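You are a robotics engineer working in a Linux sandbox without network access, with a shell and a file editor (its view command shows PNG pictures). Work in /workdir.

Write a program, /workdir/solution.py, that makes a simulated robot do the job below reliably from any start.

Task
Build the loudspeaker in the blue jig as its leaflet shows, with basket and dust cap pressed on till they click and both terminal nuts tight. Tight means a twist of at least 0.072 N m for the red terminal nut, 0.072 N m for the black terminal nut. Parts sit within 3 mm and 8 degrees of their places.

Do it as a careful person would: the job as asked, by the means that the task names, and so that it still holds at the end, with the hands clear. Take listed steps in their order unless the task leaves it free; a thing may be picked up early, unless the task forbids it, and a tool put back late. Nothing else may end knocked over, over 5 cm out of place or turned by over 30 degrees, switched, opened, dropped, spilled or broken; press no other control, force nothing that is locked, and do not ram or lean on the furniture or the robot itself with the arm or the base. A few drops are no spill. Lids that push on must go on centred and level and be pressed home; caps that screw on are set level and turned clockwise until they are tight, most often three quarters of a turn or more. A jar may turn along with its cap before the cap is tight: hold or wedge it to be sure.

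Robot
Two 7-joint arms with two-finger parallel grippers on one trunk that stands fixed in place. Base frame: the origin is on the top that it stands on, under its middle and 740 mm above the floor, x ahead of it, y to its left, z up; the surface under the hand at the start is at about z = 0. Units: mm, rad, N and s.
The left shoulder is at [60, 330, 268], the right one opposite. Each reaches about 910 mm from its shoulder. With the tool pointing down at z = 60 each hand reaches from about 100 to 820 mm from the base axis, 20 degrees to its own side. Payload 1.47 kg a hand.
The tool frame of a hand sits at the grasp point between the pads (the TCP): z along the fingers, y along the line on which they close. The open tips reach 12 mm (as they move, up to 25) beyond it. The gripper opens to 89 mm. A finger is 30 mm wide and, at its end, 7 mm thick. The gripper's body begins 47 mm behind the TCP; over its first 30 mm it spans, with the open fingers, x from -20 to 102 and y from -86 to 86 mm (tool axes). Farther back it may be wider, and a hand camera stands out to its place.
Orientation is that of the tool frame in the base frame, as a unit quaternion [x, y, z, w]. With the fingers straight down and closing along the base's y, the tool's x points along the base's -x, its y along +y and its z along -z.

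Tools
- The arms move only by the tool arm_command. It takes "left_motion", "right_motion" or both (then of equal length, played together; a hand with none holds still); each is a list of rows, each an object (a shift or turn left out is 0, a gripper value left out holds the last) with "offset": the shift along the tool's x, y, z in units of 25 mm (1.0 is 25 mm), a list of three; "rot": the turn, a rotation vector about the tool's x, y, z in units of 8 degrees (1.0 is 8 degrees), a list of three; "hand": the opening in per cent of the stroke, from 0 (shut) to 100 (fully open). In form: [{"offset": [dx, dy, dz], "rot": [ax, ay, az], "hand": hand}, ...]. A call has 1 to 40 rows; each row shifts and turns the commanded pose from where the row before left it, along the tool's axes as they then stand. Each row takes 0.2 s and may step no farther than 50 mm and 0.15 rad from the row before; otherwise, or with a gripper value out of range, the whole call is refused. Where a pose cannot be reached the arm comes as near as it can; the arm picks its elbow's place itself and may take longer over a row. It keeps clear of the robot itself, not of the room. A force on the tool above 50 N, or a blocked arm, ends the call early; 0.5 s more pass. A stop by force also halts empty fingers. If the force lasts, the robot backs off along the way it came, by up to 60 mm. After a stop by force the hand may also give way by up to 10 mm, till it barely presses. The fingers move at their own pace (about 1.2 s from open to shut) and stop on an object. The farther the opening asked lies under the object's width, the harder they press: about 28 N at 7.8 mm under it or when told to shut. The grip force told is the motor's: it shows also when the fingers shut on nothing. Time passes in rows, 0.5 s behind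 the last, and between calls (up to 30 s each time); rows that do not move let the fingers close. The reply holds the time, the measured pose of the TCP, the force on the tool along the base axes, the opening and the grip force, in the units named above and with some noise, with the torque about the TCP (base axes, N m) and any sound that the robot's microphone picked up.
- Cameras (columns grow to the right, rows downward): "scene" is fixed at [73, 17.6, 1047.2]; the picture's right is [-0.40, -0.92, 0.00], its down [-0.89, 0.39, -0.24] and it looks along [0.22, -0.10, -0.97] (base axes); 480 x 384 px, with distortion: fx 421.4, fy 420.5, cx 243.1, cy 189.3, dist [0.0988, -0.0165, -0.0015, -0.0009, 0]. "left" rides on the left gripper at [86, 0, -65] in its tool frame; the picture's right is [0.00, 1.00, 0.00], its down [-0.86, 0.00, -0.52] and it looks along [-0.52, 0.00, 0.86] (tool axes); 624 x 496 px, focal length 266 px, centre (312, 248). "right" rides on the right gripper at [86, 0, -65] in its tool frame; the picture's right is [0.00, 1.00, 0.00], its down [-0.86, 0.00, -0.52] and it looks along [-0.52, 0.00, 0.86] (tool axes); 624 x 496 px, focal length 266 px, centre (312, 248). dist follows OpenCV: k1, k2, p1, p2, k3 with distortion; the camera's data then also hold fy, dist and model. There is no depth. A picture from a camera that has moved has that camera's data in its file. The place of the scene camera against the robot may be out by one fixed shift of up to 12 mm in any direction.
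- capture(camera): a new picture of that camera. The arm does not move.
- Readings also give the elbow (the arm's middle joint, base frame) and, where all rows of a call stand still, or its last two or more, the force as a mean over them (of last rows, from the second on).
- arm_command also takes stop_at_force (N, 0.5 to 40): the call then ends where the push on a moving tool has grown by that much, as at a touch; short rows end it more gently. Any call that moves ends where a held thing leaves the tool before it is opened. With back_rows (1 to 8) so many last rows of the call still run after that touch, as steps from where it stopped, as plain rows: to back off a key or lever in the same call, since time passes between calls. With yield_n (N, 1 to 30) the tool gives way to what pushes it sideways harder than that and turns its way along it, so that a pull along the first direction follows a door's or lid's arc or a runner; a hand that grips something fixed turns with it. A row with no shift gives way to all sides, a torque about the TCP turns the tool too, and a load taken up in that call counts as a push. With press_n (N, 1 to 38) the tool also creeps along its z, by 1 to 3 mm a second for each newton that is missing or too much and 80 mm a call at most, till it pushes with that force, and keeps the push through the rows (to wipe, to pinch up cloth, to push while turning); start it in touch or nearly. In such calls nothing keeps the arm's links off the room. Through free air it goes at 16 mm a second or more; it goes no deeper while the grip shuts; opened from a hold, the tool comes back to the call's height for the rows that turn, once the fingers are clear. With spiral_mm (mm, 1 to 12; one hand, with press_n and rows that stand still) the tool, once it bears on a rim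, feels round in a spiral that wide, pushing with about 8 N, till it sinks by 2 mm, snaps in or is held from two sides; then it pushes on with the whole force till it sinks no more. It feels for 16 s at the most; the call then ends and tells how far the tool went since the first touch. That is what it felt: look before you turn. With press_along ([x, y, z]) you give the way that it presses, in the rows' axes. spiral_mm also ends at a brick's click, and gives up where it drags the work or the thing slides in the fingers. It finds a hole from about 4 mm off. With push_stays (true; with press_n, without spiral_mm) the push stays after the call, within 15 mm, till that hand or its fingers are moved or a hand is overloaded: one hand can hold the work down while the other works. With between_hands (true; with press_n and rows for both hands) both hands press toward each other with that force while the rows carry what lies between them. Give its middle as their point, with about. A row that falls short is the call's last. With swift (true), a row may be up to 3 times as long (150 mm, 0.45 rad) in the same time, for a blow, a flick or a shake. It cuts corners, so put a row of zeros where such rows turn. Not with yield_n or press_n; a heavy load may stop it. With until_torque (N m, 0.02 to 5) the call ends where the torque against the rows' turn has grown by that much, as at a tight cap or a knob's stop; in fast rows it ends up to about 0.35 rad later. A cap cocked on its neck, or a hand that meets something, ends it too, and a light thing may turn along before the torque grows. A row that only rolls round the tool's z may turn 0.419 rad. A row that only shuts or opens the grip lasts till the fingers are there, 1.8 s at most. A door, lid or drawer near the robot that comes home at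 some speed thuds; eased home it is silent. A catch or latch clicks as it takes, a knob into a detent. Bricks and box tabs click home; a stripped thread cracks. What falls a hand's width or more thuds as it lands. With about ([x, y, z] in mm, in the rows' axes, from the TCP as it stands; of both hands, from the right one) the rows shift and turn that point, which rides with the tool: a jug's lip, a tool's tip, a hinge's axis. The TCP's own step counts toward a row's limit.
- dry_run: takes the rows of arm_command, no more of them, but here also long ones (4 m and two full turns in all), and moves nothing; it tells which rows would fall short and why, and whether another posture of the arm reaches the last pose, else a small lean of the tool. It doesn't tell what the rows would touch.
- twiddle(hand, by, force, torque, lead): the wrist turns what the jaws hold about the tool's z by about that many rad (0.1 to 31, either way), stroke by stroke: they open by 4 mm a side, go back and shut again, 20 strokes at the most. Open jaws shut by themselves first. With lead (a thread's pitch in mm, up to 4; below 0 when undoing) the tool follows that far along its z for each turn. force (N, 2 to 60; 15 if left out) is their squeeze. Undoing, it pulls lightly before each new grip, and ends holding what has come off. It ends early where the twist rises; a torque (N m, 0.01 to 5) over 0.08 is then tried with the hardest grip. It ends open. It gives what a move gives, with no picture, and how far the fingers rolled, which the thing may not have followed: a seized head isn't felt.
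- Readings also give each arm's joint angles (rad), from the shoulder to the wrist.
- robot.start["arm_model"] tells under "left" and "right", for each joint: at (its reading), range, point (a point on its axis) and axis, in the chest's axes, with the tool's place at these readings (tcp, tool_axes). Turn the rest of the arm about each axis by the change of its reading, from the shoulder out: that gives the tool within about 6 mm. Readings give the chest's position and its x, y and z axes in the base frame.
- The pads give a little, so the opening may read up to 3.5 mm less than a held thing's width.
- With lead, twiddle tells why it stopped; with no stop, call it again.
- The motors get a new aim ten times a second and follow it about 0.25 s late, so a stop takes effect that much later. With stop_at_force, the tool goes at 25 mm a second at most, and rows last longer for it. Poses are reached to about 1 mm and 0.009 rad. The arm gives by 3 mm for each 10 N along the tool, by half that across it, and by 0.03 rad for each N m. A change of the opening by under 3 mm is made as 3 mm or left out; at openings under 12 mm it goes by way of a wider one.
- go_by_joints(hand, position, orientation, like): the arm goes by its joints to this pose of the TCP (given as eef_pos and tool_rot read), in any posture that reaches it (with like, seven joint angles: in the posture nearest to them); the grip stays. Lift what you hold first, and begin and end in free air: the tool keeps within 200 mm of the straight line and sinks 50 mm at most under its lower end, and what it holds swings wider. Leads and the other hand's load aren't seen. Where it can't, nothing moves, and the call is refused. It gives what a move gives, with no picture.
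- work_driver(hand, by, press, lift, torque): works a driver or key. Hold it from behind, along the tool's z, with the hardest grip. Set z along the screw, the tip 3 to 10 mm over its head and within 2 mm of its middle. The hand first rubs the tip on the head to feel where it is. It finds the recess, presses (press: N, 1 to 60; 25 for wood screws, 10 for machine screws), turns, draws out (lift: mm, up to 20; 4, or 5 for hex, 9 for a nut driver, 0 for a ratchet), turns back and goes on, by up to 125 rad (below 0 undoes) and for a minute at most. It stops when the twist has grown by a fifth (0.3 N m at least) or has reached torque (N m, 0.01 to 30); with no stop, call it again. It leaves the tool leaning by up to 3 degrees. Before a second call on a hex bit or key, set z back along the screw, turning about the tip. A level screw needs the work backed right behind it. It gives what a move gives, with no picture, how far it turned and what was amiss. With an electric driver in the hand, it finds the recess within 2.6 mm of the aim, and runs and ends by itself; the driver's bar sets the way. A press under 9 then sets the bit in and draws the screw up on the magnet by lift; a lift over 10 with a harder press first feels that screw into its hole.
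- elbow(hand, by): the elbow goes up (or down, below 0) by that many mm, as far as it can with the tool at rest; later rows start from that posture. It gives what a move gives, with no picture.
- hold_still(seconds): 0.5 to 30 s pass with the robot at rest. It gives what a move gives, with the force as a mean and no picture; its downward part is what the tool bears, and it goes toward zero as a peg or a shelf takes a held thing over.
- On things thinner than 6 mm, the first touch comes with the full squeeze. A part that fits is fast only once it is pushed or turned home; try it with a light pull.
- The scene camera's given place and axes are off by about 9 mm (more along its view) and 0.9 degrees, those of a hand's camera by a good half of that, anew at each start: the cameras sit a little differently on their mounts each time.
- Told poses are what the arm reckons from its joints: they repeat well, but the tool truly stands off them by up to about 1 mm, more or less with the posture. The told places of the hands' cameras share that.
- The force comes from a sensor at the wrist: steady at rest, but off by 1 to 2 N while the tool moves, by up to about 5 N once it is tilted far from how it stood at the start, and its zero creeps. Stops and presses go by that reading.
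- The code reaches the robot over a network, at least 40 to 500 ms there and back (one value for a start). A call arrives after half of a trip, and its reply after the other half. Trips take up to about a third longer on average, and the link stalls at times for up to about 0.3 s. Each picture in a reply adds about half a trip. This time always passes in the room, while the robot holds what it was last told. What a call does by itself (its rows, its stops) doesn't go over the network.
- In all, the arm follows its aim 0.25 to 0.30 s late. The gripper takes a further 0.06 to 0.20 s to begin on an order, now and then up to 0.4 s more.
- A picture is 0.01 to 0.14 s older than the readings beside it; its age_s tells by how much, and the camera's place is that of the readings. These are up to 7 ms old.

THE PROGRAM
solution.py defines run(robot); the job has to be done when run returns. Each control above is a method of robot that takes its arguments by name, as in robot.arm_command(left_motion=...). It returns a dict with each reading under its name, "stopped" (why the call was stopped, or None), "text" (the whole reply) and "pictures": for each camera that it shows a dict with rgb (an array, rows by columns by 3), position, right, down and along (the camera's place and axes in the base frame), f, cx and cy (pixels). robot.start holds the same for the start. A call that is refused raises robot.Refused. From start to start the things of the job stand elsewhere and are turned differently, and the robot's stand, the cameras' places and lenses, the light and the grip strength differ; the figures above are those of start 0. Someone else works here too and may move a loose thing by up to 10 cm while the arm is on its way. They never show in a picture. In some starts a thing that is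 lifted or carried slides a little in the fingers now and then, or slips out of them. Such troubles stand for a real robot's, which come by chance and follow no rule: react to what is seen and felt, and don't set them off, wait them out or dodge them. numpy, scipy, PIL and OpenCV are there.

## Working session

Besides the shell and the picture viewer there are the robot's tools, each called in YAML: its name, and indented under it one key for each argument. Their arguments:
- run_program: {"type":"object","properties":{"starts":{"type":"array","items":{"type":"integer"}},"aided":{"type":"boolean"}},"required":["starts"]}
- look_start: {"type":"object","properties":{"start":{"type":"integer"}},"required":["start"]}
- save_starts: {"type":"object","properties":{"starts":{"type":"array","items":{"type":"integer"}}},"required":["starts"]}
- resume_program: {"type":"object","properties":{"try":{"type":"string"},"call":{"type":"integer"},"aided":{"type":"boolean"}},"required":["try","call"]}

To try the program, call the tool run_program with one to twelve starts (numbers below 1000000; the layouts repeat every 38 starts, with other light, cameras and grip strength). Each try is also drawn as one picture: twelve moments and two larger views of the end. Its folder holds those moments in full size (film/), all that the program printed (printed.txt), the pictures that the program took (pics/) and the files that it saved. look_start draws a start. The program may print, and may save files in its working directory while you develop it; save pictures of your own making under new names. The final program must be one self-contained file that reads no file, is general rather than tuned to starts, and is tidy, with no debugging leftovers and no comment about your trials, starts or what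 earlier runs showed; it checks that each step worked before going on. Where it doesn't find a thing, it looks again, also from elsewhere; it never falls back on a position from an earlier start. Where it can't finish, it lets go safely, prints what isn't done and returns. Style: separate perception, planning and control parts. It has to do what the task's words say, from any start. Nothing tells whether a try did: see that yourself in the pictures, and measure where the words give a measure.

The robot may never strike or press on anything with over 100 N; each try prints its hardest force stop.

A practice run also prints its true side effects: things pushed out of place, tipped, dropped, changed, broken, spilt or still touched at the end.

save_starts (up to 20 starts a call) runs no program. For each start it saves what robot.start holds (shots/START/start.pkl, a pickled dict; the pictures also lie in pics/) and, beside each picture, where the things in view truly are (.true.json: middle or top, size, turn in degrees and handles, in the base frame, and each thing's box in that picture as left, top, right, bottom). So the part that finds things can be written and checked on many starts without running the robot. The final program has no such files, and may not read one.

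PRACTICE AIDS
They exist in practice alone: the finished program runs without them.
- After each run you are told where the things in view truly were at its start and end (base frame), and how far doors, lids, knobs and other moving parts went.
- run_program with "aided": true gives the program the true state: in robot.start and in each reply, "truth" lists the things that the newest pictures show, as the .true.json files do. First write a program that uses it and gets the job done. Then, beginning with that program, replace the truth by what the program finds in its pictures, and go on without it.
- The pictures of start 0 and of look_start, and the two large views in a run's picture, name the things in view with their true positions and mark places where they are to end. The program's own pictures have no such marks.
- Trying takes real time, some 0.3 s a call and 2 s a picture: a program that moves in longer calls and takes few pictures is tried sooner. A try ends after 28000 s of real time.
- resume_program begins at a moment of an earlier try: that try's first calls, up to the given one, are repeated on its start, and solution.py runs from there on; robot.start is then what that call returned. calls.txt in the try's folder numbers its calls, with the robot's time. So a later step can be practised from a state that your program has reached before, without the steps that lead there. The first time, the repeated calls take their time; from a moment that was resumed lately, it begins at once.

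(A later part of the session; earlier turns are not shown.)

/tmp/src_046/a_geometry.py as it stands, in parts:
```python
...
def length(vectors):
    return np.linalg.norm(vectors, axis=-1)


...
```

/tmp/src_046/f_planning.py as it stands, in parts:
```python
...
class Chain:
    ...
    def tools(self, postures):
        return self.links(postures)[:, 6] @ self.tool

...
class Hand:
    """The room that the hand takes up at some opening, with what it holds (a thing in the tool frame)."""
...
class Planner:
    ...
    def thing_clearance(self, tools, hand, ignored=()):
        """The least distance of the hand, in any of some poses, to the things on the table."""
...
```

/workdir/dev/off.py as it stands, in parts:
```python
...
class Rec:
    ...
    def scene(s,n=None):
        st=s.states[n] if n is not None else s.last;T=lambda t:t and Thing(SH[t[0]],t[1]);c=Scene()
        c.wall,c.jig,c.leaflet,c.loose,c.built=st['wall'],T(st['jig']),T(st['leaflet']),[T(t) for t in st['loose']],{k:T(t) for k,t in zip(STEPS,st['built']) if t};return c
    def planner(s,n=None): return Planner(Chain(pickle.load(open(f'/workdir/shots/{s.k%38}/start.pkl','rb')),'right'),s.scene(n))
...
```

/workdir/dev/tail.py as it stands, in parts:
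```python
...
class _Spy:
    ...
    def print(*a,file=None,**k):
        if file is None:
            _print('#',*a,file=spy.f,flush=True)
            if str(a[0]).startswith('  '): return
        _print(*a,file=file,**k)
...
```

View /workdir/v/a.jpg

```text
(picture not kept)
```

```bash
cd /workdir; cat src/f_planning.py | sed -n 1,235p
```

```text
# ======================================================================================
# Planning: postures and routes that keep clear
# ======================================================================================

SAFE_HEIGHT = 88.0
JOINT_COSTS = np.array([1, 2, 1, 1, 1, 1, 0.25])


class Chain:
    """The kinematics of one arm. A posture is a row of seven joint angles."""

    # Balls that cover the right arm, with all joints at zero: link, x, y, z from the shoulder, radius.
    BALLS = np.array([(0, 0, 0, 0, 55), (1, 0, 75, 0, 58), (1, 0, 80, 55, 52), (1, 0, 65, 115, 52),
                      (1, 0, 5, 160, 55), (2, 10, 0, 230, 52), (2, 52, 15, 293, 60), (3, 52, -68, 293, 62),
                      (3, 25, -85, 345, 48), (3, -5, -75, 400, 50), (3, -25, -10, 440, 55), (4, -25, 0, 510, 48),
                      (4, -25, -50, 570, 48), (4, -25, -50, 635, 52), (5, -25, 0, 635, 52),
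                      (5, -101, 0, 640, 54), (5, -101, 0, 700, 44)], float)
    # Balls for the room that the robot keeps between its foot (link -1) or shoulder and its wrist or hand.
    GUARDS = np.array([(-1, 17, 0, -203, 65), (-1, -26, 0, -203, 64), (0, 2, 5, -129, 63), (0, 13, -3, -75, 51),
                       (0, 10, -14, 4, 55), (1, -3, 49, 9, 67), (1, -2, 75, 30, 63), (1, 1, 64, 116, 54),
                       (4, -19, -3, 509, 60), (4, -25, -34, 570, 41), (4, -24, -47, 634, 52), (5, -28, 1, 651, 54),
                       (5, -101, 0, 640, 54), (6, -99, -7, 748, 45), (6, -102, -9, 790, 49), (6, -102, 19, 786, 40),
                       (6, -193, 0, 800, 24), (6, -68, 1, 781, 33)], float)

    def __init__(self, start, side):
        model, chest = start['arm_model'][side], np.array(start['chest position'])
        self.axes, self.points = unit(np.array(model['axis'])), model['point'] + chest
        self.read_at = np.array(model['at'])
        self.low, self.high = np.array(model['range']).T + [[0.03], [-0.03]]
        self.twists = np.zeros((7, 4, 4))
        self.twists[:, :3, :3] = np.cross(np.eye(3), self.axes[:, None])
        self.twists[:, :3, 3] = np.cross(self.points, self.axes)
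        self.tool = shift(*model['tcp'] + chest)
        self.tool[:3, :3] = Rotation.from_matrix(np.transpose(model['tool_axes'])).as_matrix()
        self.shoulder = self.points[0]
        self.from_zero = np.linalg.inv(self.links(np.zeros((1, 7)))[0]) @ shift(*self.shoulder)

    def links(self, postures):
        """For each posture, how each link has moved from where the arm's model was read."""
        angles = (postures - self.read_at)[..., None, None]
        links = np.eye(4) + np.sin(angles) * self.twists + (1 - np.cos(angles)) * (self.twists @ self.twists)
        for joint in range(1, 7):
            links[:, joint] = links[:, joint - 1] @ links[:, joint]
        return links

    def tools(self, postures):
        return self.links(postures)[:, 6] @ self.tool

    def balls(self, postures, table):
        """For each posture, where the balls of a table are. Those of link 7 are given in the tool frame."""
        links, foot = self.links(postures), np.tile(shift(*self.shoulder), (len(postures), 1, 1, 1))
        links = np.hstack([links @ self.from_zero, links[:, 6:] @ self.tool, foot])[:, table[:, 0].astype(int)]
        return np.einsum('nbij,bj->nbi', links[..., :3, :3], table[:, 1:4]) + links[..., :3, 3]

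    def self_clearance(self, postures, fingers=()):
        """For each posture, how much nearer to itself the arm would go, with some balls for its fingers."""
        table = np.vstack([self.GUARDS, *fingers])
        balls, radii, outer = self.balls(postures, table), table[:, 4], table[:, 0] > 1
        gaps = length(balls[:, outer, None] - balls[:, None, ~outer]) - radii[~outer]
        return (gaps.min(2) - radii[outer]).min(1)

    def cramped(self, postures):
        """For each posture, whether a joint is near the end of its range."""
        return np.minimum(postures - self.low, self.high - postures).min(1) < 0.13

    def postures(self, poses, swivel=0.0):
        """The posture for each pose of the tool, with the elbow leaning left by an angle; and which are reached."""
        x, y = (poses[:, :2, 3] - 250 * poses[:, :2, 2] - self.shoulder[:2]).T
        postures = np.tile([0.0, 0.0, 0.0, 2.0, 0.0, 1.0, 0.0], (len(poses), 1))
        postures[:, 0] = np.arctan2(y, x) * self.axes[0, 2]
        rolled = np.swapaxes(self.tools(postures), 1, 2)[:, :3, :3] @ poses[:, :3, :3]
        postures[:, 6] = np.arctan2(rolled[:, 1, 0], rolled[:, 0, 0]) * self.axes[0, 2]
        return self.follow(postures, poses, [0] * 8 + [swivel] * 18, 0.3)

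    def follow(self, postures, poses, swivels=(None,) * 18, stride=0.12):
        """Leads postures to poses of the tool, stride by stride. Gives the postures and which poses are reached.

        Where no swivel is asked of the elbow, the joints turn as little as they can, as they do on a straight move.
        """
        for swivel in swivels:
            links = self.links(postures)
            tools, turns = links[:, 6] @ self.tool, links[..., :3, :3]
            axes, points = (np.einsum('njab,jb->nja', turns, vectors) for vectors in (self.axes, self.points))
            errors = np.c_[(poses - tools)[:, :3, 3] / 300,
                           Rotation.from_matrix(poses[:, :3, :3] @ np.swapaxes(tools[:, :3, :3], 1, 2)).as_rotvec()]
            slopes = np.dstack([np.cross(axes, tools[:, None, :3, 3] - points - links[..., :3, 3]) / 300, axes])
            if swivel is not None:
                errors = np.c_[errors, -np.sin(np.radians(swivel)) - axes[:, 3, 2]]
                slopes = np.dstack([slopes, np.cross(axes, axes[:, 3:4])[..., 2] * (np.arange(7) < 3)])
            steps = np.linalg.solve(slopes @ np.swapaxes(slopes, 1, 2) + 1e-3 * np.eye(7), slopes @ errors[..., None])
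            postures = postures + steps[..., 0] / np.maximum(np.abs(steps).max(1) / stride, 1)
        postures = np.radians(wrap(np.degrees(postures)))
        return postures, (np.abs(errors) < 3e-3).all(1) & ((postures > self.low) & (postures < self.high)).all(1)


class Hand:
    """The room that the hand takes up at some opening, with what it holds (a thing in the tool frame)."""

    def __init__(self, opening, load=None):
        self.opening, self.boxes = opening, hand_boxes(opening)
        self.bulk = np.vstack([box.skin(100.0) for box in self.boxes[4:]])
        self.skin = np.vstack([box.skin(16.0) for box in self.boxes])
        self.guards = [(7, 0, side * (opening / 2 + out), tip_reach(opening) - back, radius)
                       for out, back, radius in ((0, 14, 25), (14, 47, 18), (38, 71, 21)) for side in (1, -1)]
        if load:
            self.boxes.append(Box('', *load.shape.bounds, load.pose))
            self.skin = np.vstack([self.skin, load.skin()[::9]])

    def lowest(self, pose):
        return carry(pose, self.skin)[:, 2].min()

    def cuts(self, pose, thing):
        """Whether the hand, at a pose, takes up some of the room of a thing."""
        skin = carry(inverse(pose), thing.skin())
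        return min(box.distance(skin).min() for box in self.boxes) < -1


class Planner:
    """Tells how clear of the scene the arm is, and finds its routes."""

    SWIVELS = (0, 15, 30, 45, 60, -20)
    LINK_MARGIN = 10.0
    TRAVEL_MARGIN = 18.0
    LONGEST_SWING = 0.9
    DRAWN_IN = (-0.4, 0, 2.75, 0, 0.9), (-1.1, 0, 2.6, 0, 1.65), (-0.9, 0, 1.6, 0, 2.4), (-0.3, 0, 0.6, 0, 0.6)

    def __init__(self, chain, scene):
        self.chain, self.scene = chain, scene

    def link_clearance(self, postures, margin=LINK_MARGIN):
        """For each posture, by how much the arm's links keep their distance from the room and from each other."""
        balls, radii = self.chain.balls(postures, Chain.BALLS), Chain.BALLS[:, 4] + margin
        gaps = [(block.distance(balls) - radii).min(1) for block in self.scene.furniture()]
        return np.min([*gaps, self.chain.self_clearance(postures)], 0)

    def postures(self, paths, tight=False):
        """For each short path of the tool: its postures, with the elbow as upright as is safe; and if it has any.

        In a tight place the links give up most of their margin.
        """
        paths = np.asarray(paths)
        chosen, gaps = np.zeros(paths.shape[:2] + (7,)), np.zeros(len(paths))
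        for swivel in self.SWIVELS:
            open_ = np.flatnonzero(gaps < 20)
            if len(open_):
                stages = [self.chain.postures(paths[open_, 0], swivel)]
                for poses in np.swapaxes(paths[open_, 1:], 0, 1):
                    stages.append(self.chain.follow(stages[-1][0], poses))
                gap = np.min([self.link_clearance(postures, 1.0 if tight else self.LINK_MARGIN) * reached
                              for postures, reached in stages], 0)
                better = gap > 1.1 * gaps[open_]
                chosen[open_[better]] = np.stack([postures for postures, _ in stages], 1)[better]
                gaps[open_[better]] = gap[better]
        return chosen, gaps > 0

    def room_clearance(self, postures, hand):
        """For each posture, the hand's distance to the room and to the robot itself."""
        tools = self.chain.tools(postures)
        skin, bulk = (points @ np.swapaxes(tools[:, :3, :3], 1, 2) + tools[:, None, :3, 3]
                      for points in (hand.skin, hand.bulk))
        gaps = [bulk[..., 2], *(block.distance(skin) for block in [*self.scene.furniture(), RIGHT_FOOT, RIGHT_COLUMN])]
        return np.min([self.chain.self_clearance(postures, hand.guards), *(gap.min(1) for gap in gaps)], 0)

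    def thing_clearance(self, tools, hand, ignored=()):
        """The least distance of the hand, in any of some poses, to the things on the table."""
        least = 100.0
        for thing in self.scene.things():
            for tool in tools if thing not in ignored else ():
                back, size = inverse(tool), np.hypot(thing.shape.radius, thing.shape.height / 2)
                middle = carry(back, thing.middle)
                if length(middle) < size + 200:
                    boxes = [box for box in hand.boxes if box.distance(middle) - size < min(least, 25)]
                    skin = carry(back @ thing.pose, thing.shape.skin) if boxes else None
                    least = min([least] + [box.distance(skin).min() for box in boxes])
        return least

    def clearance(self, postures, hand, ignored=()):
        return min(self.room_clearance(postures, hand).min(),
                   self.thing_clearance(self.chain.tools(postures), hand, ignored))

    def route(self, start, goal, hand, barred=None):
        """The postures to pass on a clear way from one posture to another, not starting with a barred one; or None."""
        stops = [start, goal]
        for detours in self.detours(start, goal):
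            stops += [stop for stop in detours if self.clearance(stop[None], hand) > 0]
            route = self.route_among(np.array(stops), hand, barred)
            if route:
                return route
        return None

    def detours(self, start, goal):
        """Yields lists of postures to go by: none, some above either end, and some in which the arm can turn round."""
        yield []
        ends = self.chain.tools(np.array([start, goal]))
        inward = (self.chain.shoulder + [290, 70, 0] - ends[:, :3, 3]) * [1, 1, 0]
        postures, found = self.postures([[shift(*share * way + rise * UP) @ end] for end, way in zip(ends, inward)
                                         for share, rise in grid((0, 0.3, 1), (35, 90, 170))])
        yield postures[found, 0]
        yield [np.r_[slew, bends, roll] for bends in (start[1:6], goal[1:6], *self.DRAWN_IN)
               for slew, roll in grid((start[0], goal[0], 0), (start[6], goal[6]))]

    def route_among(self, stops, hand, barred):
        """The shortest clear route from the first of some postures to the second, by way of any others; or None."""
        margins = np.full(len(stops), self.TRAVEL_MARGIN)
        margins[:2] = np.minimum(margins[:2], [self.clearance(stops[[end]], hand) - 1.5 for end in (0, 1)])
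        slack = min(self.link_clearance(stops[:2]).min() - 3, -2)
        places = self.chain.tools(stops)[:, :3, 3]
        costs = length(places[:, None] - places) + 60 * length(stops[:, None] - stops) + 80
        if barred is not None:
            costs[0] *= [length(self.swings(stops[0], stop)[0] - barred) > 0.05 for stop in stops]
        passed = set()
        while True:
            before, path = dijkstra(costs, indices=0, return_predecessors=True)[1], [1]
            if before[1] < 0:
                return None
            while path[0] != 0:
                path.insert(0, before[path[0]])
            legs = list(zip(path, path[1:]))
            for a, b in [leg for leg in legs if leg not in passed]:
                swept = np.linspace(stops[a], stops[b], int(costs[a, b] / 14))
                if self.link_clearance(swept).min() < slack or self.clearance(swept, hand) < margins[[a, b]].min():
                    costs[a, b] = 0
                    break
                passed.add((a, b))
            else:
                return [posture for a, b in legs for posture in self.swings(stops[a], stops[b])]

    def sidestep(self, posture, hand):
        """A short straight shift that gives the arm the most room."""
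        shifts = np.array([shift(*step) for step in grid((0, 25, -25), (0, 25, -25), (0, 25))])
        ends, reached = self.chain.follow(np.tile(posture, (len(shifts), 1)), shifts @ self.chain.tools(posture[None]))
        gaps = np.minimum(self.link_clearance(ends), [3 * self.clearance(end[None], hand) for end in ends])
        return shifts[np.where(reached, gaps, -np.inf).argmax()]

    def swings(self, start, end):
```

```bash
cd /workdir; sed -n 110,325p src/g_grasps.py; grep -n -A22 "^def finger_boxes" src/b_models.py; cat > /tmp/a.py <<'E'
exec(open('/workdir/dev/off.py').read())
r=Rec('046_start117');P=r.planner(720);loose=P.scene.loose
for n in range(708,736):
    a,b=r.states[n-1]['q'],r.states[n]['q']
    if length(a-b)>.02:
        h=Hand(0 if n<721 else 88)
        print(n,[round(P.thing_clearance(P.chain.tools(q[None]),h,loose)) for q in np.linspace(a,b,12)])
E
python /tmp/a.py
```

```text
def open_seats(scene, shape):
    """The poses in which a part would rest if it fell into its place now."""
    steps = itertools.takewhile(lambda step: step.shape is shape, [step for step in STEPS if step not in scene.built])
    return [shift(z=step.rest) @ seat_of(scene, step) for step in steps]


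def sits(thing, seat):
    """Whether a thing is on a seat. The basket may take the parts under it along, as far as their play allows."""
    play = 3.8 if thing.shape is BASKET else 2.3
    twist = 0 if thing.shape.round else abs(wrap(yaw_of(thing.pose) - yaw_of(seat)))
    return (apart(shift(*thing.middle), seat) < play and twist < 4 and tilt_of(thing.pose) < 7
            and -2.5 < thing.place[2] - seat[2, 3] < 1.5 and thing.highest - thing.shape.height - seat[2, 3] < 2.4)


@dataclass
class Approach:
    """A path that leads straight in, from a pose in free air to the pose where the fingers do their work."""
    path: tuple
    posture: np.ndarray
    opening: float
    merit: float
    width: float = 0.0
    square: bool = False
    easy: bool = False

    @property
    def hover(self):
        return self.path[0]

    @property
    def pose(self):
        return self.path[1]


def hover_over(pose, hand, along, least):
    """The pose from which the hand comes straight in along some line, clear of whatever lies on the table."""
    return shift(*along * max(least, (SAFE_HEIGHT - hand.lowest(pose)) / max(along[2], 0.8))) @ pose


def along_path(path):
    """Poses of the tool on its way in, and beyond it if the path goes on."""
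    hover, pose, *beyond = path
    return [shift(*share * (hover - pose)[:3, 3]) @ pose for share in (0, 0.12, 0.3, 0.5, 0.75)] + beyond


def approaches(planner, paths, openings, start, ignored=(), least=2.0, merits=itertools.repeat(0), tight=False):
    """Those of some paths that are clear at one of some openings, the best first.

    The hand keeps at least `least` from the things on the table, and a margin from the room unless the place is tight.
    """
    found, hands = [], [Hand(opening) for opening in openings]
    for path, postures, reached, merit in zip(paths, *planner.postures(paths, tight), merits) if paths else ():
        for hand in hands if reached else ():
            room = planner.room_clearance(postures, hand).min() - (TIGHT_MARGIN if tight else ROOM_MARGIN)
            gap = min(room, planner.thing_clearance(along_path(path), hand, ignored) - least) if room > 0 else room
            if gap > 0:
                merit += (4 * np.log(min(gap, 18) + 1) + hand.opening / 2 - 4 * planner.chain.cramped(postures).any()
                          - length((postures[0] - start) * JOINT_COSTS))
                found.append(Approach(path, postures[0], hand.opening, merit))
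                break
    return sorted(found, key=lambda approach: -approach.merit)


def pitch_for(hold):
    """The pitch of the hand at which a part that sits so in the fingers is upright."""
    return heading(-hold[[2, 0], 2])


def grasps(planner, thing, start, ignored=()):
    """Yields the ways to take a thing: square to it, then leaning more and more, and last those with little room.

    A thing that lies upside down on the table is taken with a strong lean, so that the hand can turn it over.
    """
    grips, tilt, on_table = GRIPS[thing.shape], tilt_of(thing.pose), thing.lowest < 4
    tiers = [(0, [grips[0].offset]), (0, (9, -9)), *((lean, (12, 8, 2, -5)) for lean in (8, 16, 25, 34, 42, 50))]
    tiers = [(*tier, False) for tier in (tiers[::-1] if tilt > 130 and on_table else tiers)]
    tiers += [(lean, (14, 11, 6, 0, -6, -11), True) for lean in (12, 20, 29, 38, 46, 56)]
    for (lean, offsets, tight), grip in itertools.product(tiers, grips):
        hand, paths, merits = Hand(grip.width), [], []
        for pose, within in [hold for hold in grip.holds(thing, lean, offsets) if not hand.cuts(hold[0], thing)]:
            hold = inverse(pose) @ thing.pose
            paths.append((hover_over(pose, hand, -pose[:3, 2], 40), pose))
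            merits.append(2 * min(within, 4) - max(hold[0, 3], -3 * hold[0, 3]) / 6
                          - abs(pitch_for(hold) - np.clip(pitch_for(hold), *PITCHES)) / 3)
        openings = min(grip.width + 13, FULL_OPENING), grip.width + (5 if tight else 7)
        for grasp in approaches(planner, paths, openings, start, [thing, *ignored], 2.0 * on_table, merits, tight):
            grasp.width, grasp.square = grip.width, grip is grips[0] and not lean and tilt <= 55
            grasp.easy = grip is grips[0] and lean < 30 and not tight and abs(grasp.posture[0]) < 1.9
            grasp.lean = lean  # DEV
            if Hand(grasp.opening).cuts(grasp.pose, thing):
                grasp.opening = openings[-1]
            yield grasp


def blockers(planner, ways, movable):
    """The fewest of some movable things that have to go before one of some ways is clear."""
    def in_the_way(way):
        tools, hand, things = along_path(way.path), Hand(way.opening), planner.scene.things()
        return [other for other in movable if planner.thing_clearance(tools, hand, set(things) - {other}) < 2.5]

    return min(map(in_the_way, itertools.islice(ways, 12)), key=len, default=[])


def pulls(scene, thing):
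    """Shifts that take a thing out of a tight place, the best first."""
    skin = thing.skin()[::9]
    taken = cKDTree(np.vstack([other.skin() for other in scene.things() if other is not thing]))

    def freedom(pull):
        swept = skin + np.linspace(pull / 5, pull, 9)[:, None]
        gaps = [block.distance(skin + pull + height * UP).min() for block in scene.furniture() for height in (0, 70)]
        gaps += [RIGHT_COLUMN.distance(skin + pull).mean() - 80, length(thing.place + pull - scene.jig.place) - 40,
                 2 * ((skin + pull)[:, 0].min() - scene.TABLE_BACK) - 80]
        barred = min(block.distance(swept).min() for block in [*scene.furniture(), RIGHT_FOOT]) < -2
        return min(*gaps, 70) - length(pull) / 8 - 35 * (taken.query(swept)[0].min() < 4) - 200 * barred

    shifts = [reach * toward(side) for reach, side in [(0, 0.0), *grid((30, 55, 85, 125), range(0, 360, 20))]]
    return list(itertools.takewhile(np.any, sorted(shifts, key=freedom, reverse=True)))


def on_edge(side, lean, spin):
    """A pose of the shut hand that leans to some side, with the lowest edge of its fingertips on the origin."""
    pose = turn(z=side) @ turn(y=lean) @ tool_pose((0, 0, 0), spin)
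    tips = carry(pose, grid((-15, 15), (-7, 7), [tip_reach(0)]))
    return shift(*-tips[np.argsort(tips[:, 2])[:2]].mean(0)) @ pose


def perches(thing):
    """Yields poses that put the ends of the pads on top of a thing, each with how well it will lead it."""
    top = thing.skin()[thing.skin()[:, 2] > thing.highest - 0.6]
    along = [(thing.pose @ along_arc(angle))[:3, 3] for angle in (0, 18, -18, 32, -32)]
    for side, lean, spin in grid(range(0, 360, 10), range(12, 63, 10), (0, 180)):
        across = [thing.middle + reach * toward(side) for reach in (-3, 3)]
        for rank, spot in enumerate(along if thing.shape is GASKET else across):
            point = top[length((top - spot)[:, :2]).argmin()]
            yield shift(*point) @ on_edge(side, lean, spin), -rank - abs(lean - 35) / 8


def hooks(thing, pull):
    """Yields poses that put the fingertips just behind a thing, each with how well it will lead it."""
    skin, fingers, ahead = thing.skin()[::3], finger_boxes(0)[:4], unit(pull)
    middle = np.r_[skin.mean(0)[:2], max(thing.highest - 3.5, thing.lowest + 4.5)]
    skews, side = ((0, 15, -15, 180), 12) if thing.shape.round else (range(-90, 91, 30), 25)
    backs = np.arange(0, thing.shape.radius + 20)[:, None] * ahead
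    for lean, skew, spin, aside in grid((20, 34, 47), skews, range(0, 360, 90), (0, side, -side)):
        pose = shift(*middle + aside * np.cross(UP, ahead)) @ on_edge(heading(pull) + skew, lean, spin)
        gaps = np.min([box.distance(carry(inverse(pose), skin + backs[:, None])) for box in fingers], 0)
        if gaps.min() < 0 < gaps[-1].min() - 2:
            clear = np.flatnonzero(gaps.min(1) < 2)[-1] + 1
            glancing = thing.shape.round * abs(wrap(heading(middle - skin[gaps[clear].argmin()]) - heading(pull)))
            yield shift(*-backs[clear]) @ pose, -abs(skew) / 20 - abs(aside) / 8 - lean / 8 - glancing / 3


def drags(planner, thing, start, ignored=()):
    """Yields the ways to draw a low thing out of a tight place: with the fingertips on its top, or else behind it."""
    def ways(contacts, *shifts):
        ends = [(hover_over(pose, hand, -pose[:3, 2], 40), pose) for pose, _ in contacts]
        paths = [(hover, pose, *(shift(*part) @ pose for part in shifts), *(shift(*last) @ hover for last in shifts[-1:]))
                 for hover, pose in ends]
        return approaches(planner, paths, [0], start, [thing, *ignored], 1.0, [merit for _, merit in contacts], True)

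    hand, shifts = Hand(0), [] if thing.shape in TALL else pulls(planner.scene, thing)
    on_top = [(way.pose, way.merit) for way in ways(list(perches(thing)) if shifts else [])[:60]]
    for behind, pull in itertools.product((False, True), shifts):
        yield from ways(list(hooks(thing, pull)) if behind else on_top, *np.linspace(pull / 4, pull, 4))


def placings(planner, load, seats, start, least=0.3):
    """The ways to bring a held part to one of some seats."""
    hand, poses = Hand(load.width, load), [seat @ inverse(load.pose) for seat in seats]
    paths = [(hover_over(pose, hand, UP, 35), pose) for pose in poses]
    return approaches(planner, paths, (load.width + 7, load.width + 4), start, least=least)


def settings_down(planner, load, spots, start):
    """Yields the ways to set a held part down on one of some spots, as nearly upright as the hand can turn it."""
    needed, stances = pitch_for(load.pose), [np.eye(4)]
    for pitch in np.sign(needed) * np.arange(min(abs(needed) - 5, 62), 25, -10):
        tool = tool_pose((0, 0, 0), 0, pitch)
        tool[:3, 3] = np.r_[-carry(tool, load.middle)[:2], 0.5 - Hand(load.width, load).lowest(tool)]
        stances.append(tool @ load.pose)
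    for stance, spot in itertools.product(stances[int(abs(needed) > 62):], spots):
        yield from placings(planner, load, [shift(*spot) @ spin @ stance for spin in ALL_ROUND], start, 4)


def reaches_down(planner, tips, yaws, opening, start, ignored=(), least=2.0):
    """The ways to bring the empty hand's fingertips straight down to a point, at one of some yaws."""
    hand, poses = Hand(opening), [tool_pose(tips + tip_reach(opening) * UP, yaw) for yaw in yaws]
    paths = [(hover_over(pose, hand, UP, 20), pose) for pose in poses]
    return approaches(planner, paths, [opening], start, ignored, least)


def free_spots(scene, shape, near, shunned=()):
    """Places on the table where a part may lie within easy reach and away from some others, the best first."""
    low, high = scene.area()
    spots = grid(np.arange(low[0] + 80, high[0], 12), np.arange(low[1] + 90, high[1] - 40 - shape.radius, 12), [3])
    reach = length(spots[:, :2] - RIGHT_COLUMN.at)
    spots = spots[(reach > 265) & (reach < 620)]
    taken = cKDTree(np.vstack([thing.skin()[::5, :2] for thing in scene.things()]))
    gaps = [taken.query(spots[:, :2])[0], length(spots - scene.jig.place) - 85]
    gaps += [block.distance(spots) - 25 for block in scene.furniture()]
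    shunned = [*shunned, *(thing.middle for thing in scene.loose if thing.shape in TALL)]
    gaps += [length((spots - place)[:, :2]) - 90 for place in shunned]
    gaps = np.min(gaps, 0) - shape.radius
    merits = np.minimum(gaps, 40 if shape in TALL else 25) - length(spots - near) / 40
    chosen = []
    for spot in spots[np.argsort(-merits)][gaps[np.argsort(-merits)] > 3]:
        if all(length(spot - other) > 40 for other in chosen):
            chosen.append(spot)
            yield spot * [1, 1, 0]


283:def finger_boxes(opening):
284-    """Pad, rib, pivot and knuckle of each finger, in the tool frame."""
285-    tips = [turn(z=side) @ shift(0, opening / 2, tip_reach(opening)) for side in (0, 180)]
286-    corners = [((-15.5, 0, -38), (15.5, 7, 0)), ((-10, 7, -38), (10, 13, -6)),
287-               ((-14, 0, -55), (14, 24, -35)), ((-9, 10, -85), (9, 55 - opening / 7, -50))]
288-    return [Box('black', low, high, tip) for low, high in corners for tip in tips]
289-
290-
291-def hand_boxes(opening):
292-    """The fingers, the gripper's body and the camera, in the tool frame."""
293-    return finger_boxes(opening) + [Box('white', (-34, -54, -150), (34, 54, -47)),
294-                                    Box('black', (-58, -18, -125), (-30, 18, -80)),
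295-                                    Box('black', (-14, -14, -30), (14, 14, 0), CAMERA_MOUNT)]
296-
297-
709 [74, 77, 75, 70, 68, 100, 100, 100, 100, 100, 100, 100]
712 [100, 100, 100, 100, 100, 100, 100, 100, 100, 100, 100, 54]
715 [54, 57, 100, 100, 100, 100, 100, 100, 100, 100, 100, 100]
716 [100, 100, 100, 100, 100, 100, 100, 100, 100, 100, 100, 100]
718 [100, 100, 100, 100, 100, 100, 82, 75, 63, 56, 50, 43]
719 [43, 43, 43, 42, 42, 42, 42, 42, 41, 41, 41, 41]
720 [41, 34, 26, 19, 11, 4, -2, 1, 6, 10, 15, 21]
722 [20, 25, 31, 37, 44, 52, 59, 67, 75, 100, 100, 100]
723 [100, 100, 100, 100, 100, 100, 100, 100, 100, 100, 100, 100]
726 [100, 100, 100, 100, 100, 100, 100, 100, 100, 100, 100, 100]
730 [100, 100, 100, 100, 100, 100, 100, 100, 100, 100, 100, 100]
733 [100, 100, 100, 100, 100, 100, 100, 100, 100, 100, 100, 100]
```

```bash
cd /workdir; for d in runs/0{28,31,34,38,42,46}_*; do [ -f $d/log.txt ] || continue; awk -v d=$d '/--- gasket/{f=1} f&&/^#   seat/{gsub(/[][]/," "); s=s" | "$5" "$11" "substr($12,1,1)} f&&/^# Trouble/{s=s" !"substr($0,12,42)} END{if(s) print substr(d,6),substr(s,1,230)}' $d/log.txt; done; grep -n -B1 -A8 "^GASKET\b\|^CONE =\|^BASKET =\|^JIG =" src/b_models.py | cut -c1-170 | head -60
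```

```text
028_start39  | 0.2 0.6 F | 0.1 1.2 F | 0.2 1.9 F !no grip suits the gasket segment. !no grip suits the gasket segment. !no grip suits the gasket segment. !no grip suits the gasket segment. !no grip suits the gasket segment. !no grip suits the
028_start51  | -0.1 0.3 F | 0.1 0.3 F | 0.2 0.7 F !no grip suits the gasket segment. !no grip suits the gasket segment. !no grip suits the gasket segment. !the fingers do not hold the gasket segment !no grip suits the gasket segment. !no grip
028_start77  !there is no way to fit the gasket segment. !there is no way to fit the gasket segment. !there is no way to fit the gasket segment. !there is no way to fit the gasket segment. !there is no way to fit the gasket segment. !there is
028_start78  | -0.4 -0.2 F | -0.4 0.3 F | 0.2 0.5 F !no grip suits the gasket segment. !stopped in row 6 (right hand): the held th !stopped in row 6 (right hand): the held th !no grip suits the gasket segment. !the gasket segment is not where
028_start79  | -0.2 0. F | 0.4 0.5 F !there is no way to take the gasket segment !there is no way to take the gasket segment !there is no way to take the gasket segment !there is no way to take the gasket segment !there is no way to take the 
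028_start80  | 0.2 0.8 F | 0.1 1.4 F | -0.2 1.2 F !the hand fell short. !the hand fell short. !the hand fell short. | 0.5 1.3 T
028_start81  | 0.6 0.2 F !the hand fell short. !stopped in row 4 (right hand): the arm was !stopped in row 2 (right hand): the arm was !stopped in row 2 (right hand): the arm was !stopped in row 2 (right hand): the arm was | 0.5 0.9 T | -0.1 
031_start83  !the fingers do not hold the gasket segment !there is no way to fit the gasket segment. !there is no way to fit the gasket segment. !there is no way to fit the gasket segment. !there is no way to fit the gasket segment. !there is
031_start84  !there is no way to fit the gasket segment. !there is no way to fit the gasket segment. !there is no way to fit the gasket segment. !there is no way to fit the gasket segment. !there is no way to fit the gasket segment. !there is
031_start85  | 0.1 0.1 F | -0.1 -0.2 F !the fingers do not hold the gasket segment | -0.3 0.3 F | 0.4 0.1 F
031_start86  | -0.3 1.1 F | 0.2 0.8 F | 0.4 1.5 T | -0.1 1.5 F
031_start87  | -0.1 0.3 T | 0.2 -0.4 F !stopped (right hand): the held thing left  | 0.1 -0.1 F | 0.2 0. F
031_start90  | 0. 1.1 T | 0.2 0.2 F | 0.4 0.2 F | 0. 0. F
031_start91  | 1.2 -0.7 T | 0.8 0.1 F | 0.2 -0.9 F | 0.4 -0.8 F
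034_start101  | 0.6 -0.5 T | 0.5 0.6 F | -0.3 -0.8 F | 0.6 -0.7 F
034_start83  | 0.1 0.3 F | 0. -0.1 F !there is no clear way for the arm. !there is no clear way for the arm. !there is no clear way for the arm. !there is no clear way for the arm. !there is no clear way for the arm. !there is no clear way fo
034_start92  | 0.1 0.7 F | 0.4 1.8 F !there is no way to take the gasket segment | -0. 1.9 F !there is no way to take the gasket segment !there is no way to take the gasket segment !there is no way to take the gasket segment !there is no way 
034_start93  | 0.2 0.6 F | 0.4 0. F | 0.1 -0.3 F | -0.3 0. F
034_start94  | 0.3 1.6 F | 0.3 1.7 F | 0.2 0.3 F | 0.5 1.4 T
034_start96  | 0.2 0. F | 0.7 0.1 F | 0.8 0.3 F !stopped in row 4 (right hand): the held th | 0.4 -0.1 F
034_start97  | -0.1 0.2 F | 0.1 1.3 F | 0.2 0.5 F | -0. 0.8 F
034_start99  | 0.9 0.7 T | 0.2 1. F | 0.1 1.1 F | 0.2 0. F
038_start102  | 0.7 0.6 F | 0.5 0.5 F | 0.8 2.1 F | 0.2 0.7 F
038_start105  | -0.3 0.7 T | 0.4 0.5 F | 0.4 0.9 F | 0.3 0.8 T
038_start106  | -0.1 0.2 F | -0. -0.1 F | -0.1 0.6 F | 0.2 0.5 F
038_start83  | 0.1 -0.8 F | -0.3 -0.2 F | 0.1 -0.8 F | -0.4 -0.3 F
038_start92  | 0. 1. F | -0.2 0.7 F
042_start107  | 0.5 -0.7 F | 0.2 0.1 F | 0.4 -0.6 F | 0.2 -0.3 F
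042_start108  | 0.1 -0.8 F | -0.4 -1.1 F | 0.2 -0.4 F | 0.3 0.1 F
042_start109  | -0. -0.5 T | 0.4 -0.3 F | 0.1 -0.7 F | 0.2 -0.9 F
042_start110  | 0.5 1.6 F | -0.3 0.3 F | 0.6 0.5 F | 1. 1.5 F
042_start111  | 0.2 0.2 T | 0.4 1. F | 0.4 1. F | 0.1 0. F
042_start112  | -0.2 0.7 F | 0.1 0.5 F | -0.1 0.4 F | 0.3 2.4 F
042_start113  | 0.1 0.9 F | -0.3 0.4 F | -0.3 0.7 F | 0.1 0.3 F
042_start92  | 0.3 1.6 T | -0.3 1. F !stopped in row 7 (right hand): the held th | 0.3 1.6 F | 0.1 1.6 T
046_start114  | -0.1 0. F | 0.2 0.2 F | -0.2 0. F | 0.5 0.1 F
046_start115  | 0.1 0.6 F | -0. 0.4 F | -0.2 1.4 F | 0.1 0.6 F
046_start116  | 0.3 0.6 T | 0.1 0.2 F | 0.5 0.7 F | 0.1 0.3 F
046_start117  | 0. -0.3 F | -0.2 -0.3 F !stopped in row 1 (right hand): the force o !stopped in row 1 (right hand): the force o !stopped in row 1 (right hand): the force o !stopped in row 1 (right hand): the force o !stopped in row 1 (right ha
046_start118  | 0.6 0.7 F | -0.3 1.1 F | -0.5 2.2 F | 0. 1.6 F
046_start119  !stopped (right hand): the arm was blocked  !stopped (right hand): the arm was blocked  !stopped (right hand): the arm was blocked  !stopped (right hand): the arm was blocked  !stopped (right hand): the arm was blocked  !stopped 
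046_start120  | 0.2 0.7 T | 0. 0.5 F | 0.1 0.5 F | -0. 0.6 F
046_start121  | 0.4 -0.1 F | -0.3 0. F | -0.2 0. F | -0.3 -0.5 F
046_start122  | 0.2 1. T | 0.5 0.5 F | -0. 0.3 F | -0.3 0.1 F
046_start123  | 0.8 1.4 F | -0.1 -0.2 F | 0.3 -0.4 F | 0.2 -0.4 F
046_start125  !stopped in row 5 (right hand): the held th !stopped in row 4 (right hand): the held th | 0.2 -0.2 F | 0.9 1.6 F | 0.3 0.7 F | 0.9 1.9 F
177-    (11.8, 0), (15, 0), (15, 2), (27, 2), (27, 7), (14.4, 7), (14.4, 11), (12.4, 11), (11.8, 10.4)])])
178:BASKET = Shape('basket', [
179-    Lathe('steel', [(15, 0), (32.5, 0), (32.5, 14), (31, 14), (29.6, 12.8), (29.6, 12), (23.3, 12), (23.3, 3),
180-                    (15, 3)]),
181-    Lathe('steel', [(48, 36), (64, 36), (64, 43), (62, 43), (61, 42), (61, 40.5), (56.5, 40.5), (56.5, 39),
182-                    (48.5, 39)]),
183-    *(Box('steel', (0, -7, -1), (31, 7, 1), turn(z=yaw) @ shift(31.5, 0, 11) @ turn(y=-53))
184-      for yaw in range(45, 360, 90)),
185-    Box('wood', (-90, -29.5, 35.5), (-62, 29.5, 38.7)),
186-    *(pin(2.4, 38.7, 57.3, 1.5, at) for at in STUDS.values())], round_=False)
--
189-SPIDER = Shape('spider', [Lathe('amber', [(11.5, 0), (28.8, 0), (28.8, 1.6), (14, 2), (14, 7.8), (11.5, 7.8)])])
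190:CONE = Shape('cone', [
191-    Lathe('black', [(10.4, 24.5), (44, 44), (56, 44), (56, 45.3), (50.5, 45.3), (48.5, 48), (45.5, 48),
192-                    (43, 45.3), (10.4, 26.5)]),
193-    tube('copper', 9.8, 11, 0, 42.5)])
194-DUST_CAP = Shape('dust cap', [Lathe('black', [
195-    (0, 0), (14.9, 0), (14.9, 6), (12.6, 9.6), (9, 12.2), (4.6, 13.6), (0, 14)])])
196:GASKET = Shape('gasket segment', [tube('grey', 51.3, 60.5, 0, 9, at=(-GASKET_RADIUS, 0), arc=40)], round_=False)
197:JIG = Shape('jig', [
198-    Box('blue', (-93.4, -51.4, 0), (45.7, 51.4, 6)), tube('blue', 29.3, 33.7, 6, 9),
199-    *(pin(4.5, 6, 76, 5, (-77, side * 35.3)) for side in (1, -1))], round_=False)
200-JIG_REVERSED = flat(-48, 0, 0, 180)
201-CONE_STAND = Shape('cone stand', [Box('wood', (-35, -35, 0), (35, 35, 8)), tube('wood', 0, 8.5, 8, 24)], round_=False)
202-LEAFLET = Shape('leaflet', [Box('paper', (0, -210, -2), (326, 210, 0), shift(z=1.5) @ turn(y=-54))], round_=False)
203-
204-
205-@dataclass(eq=False)
```

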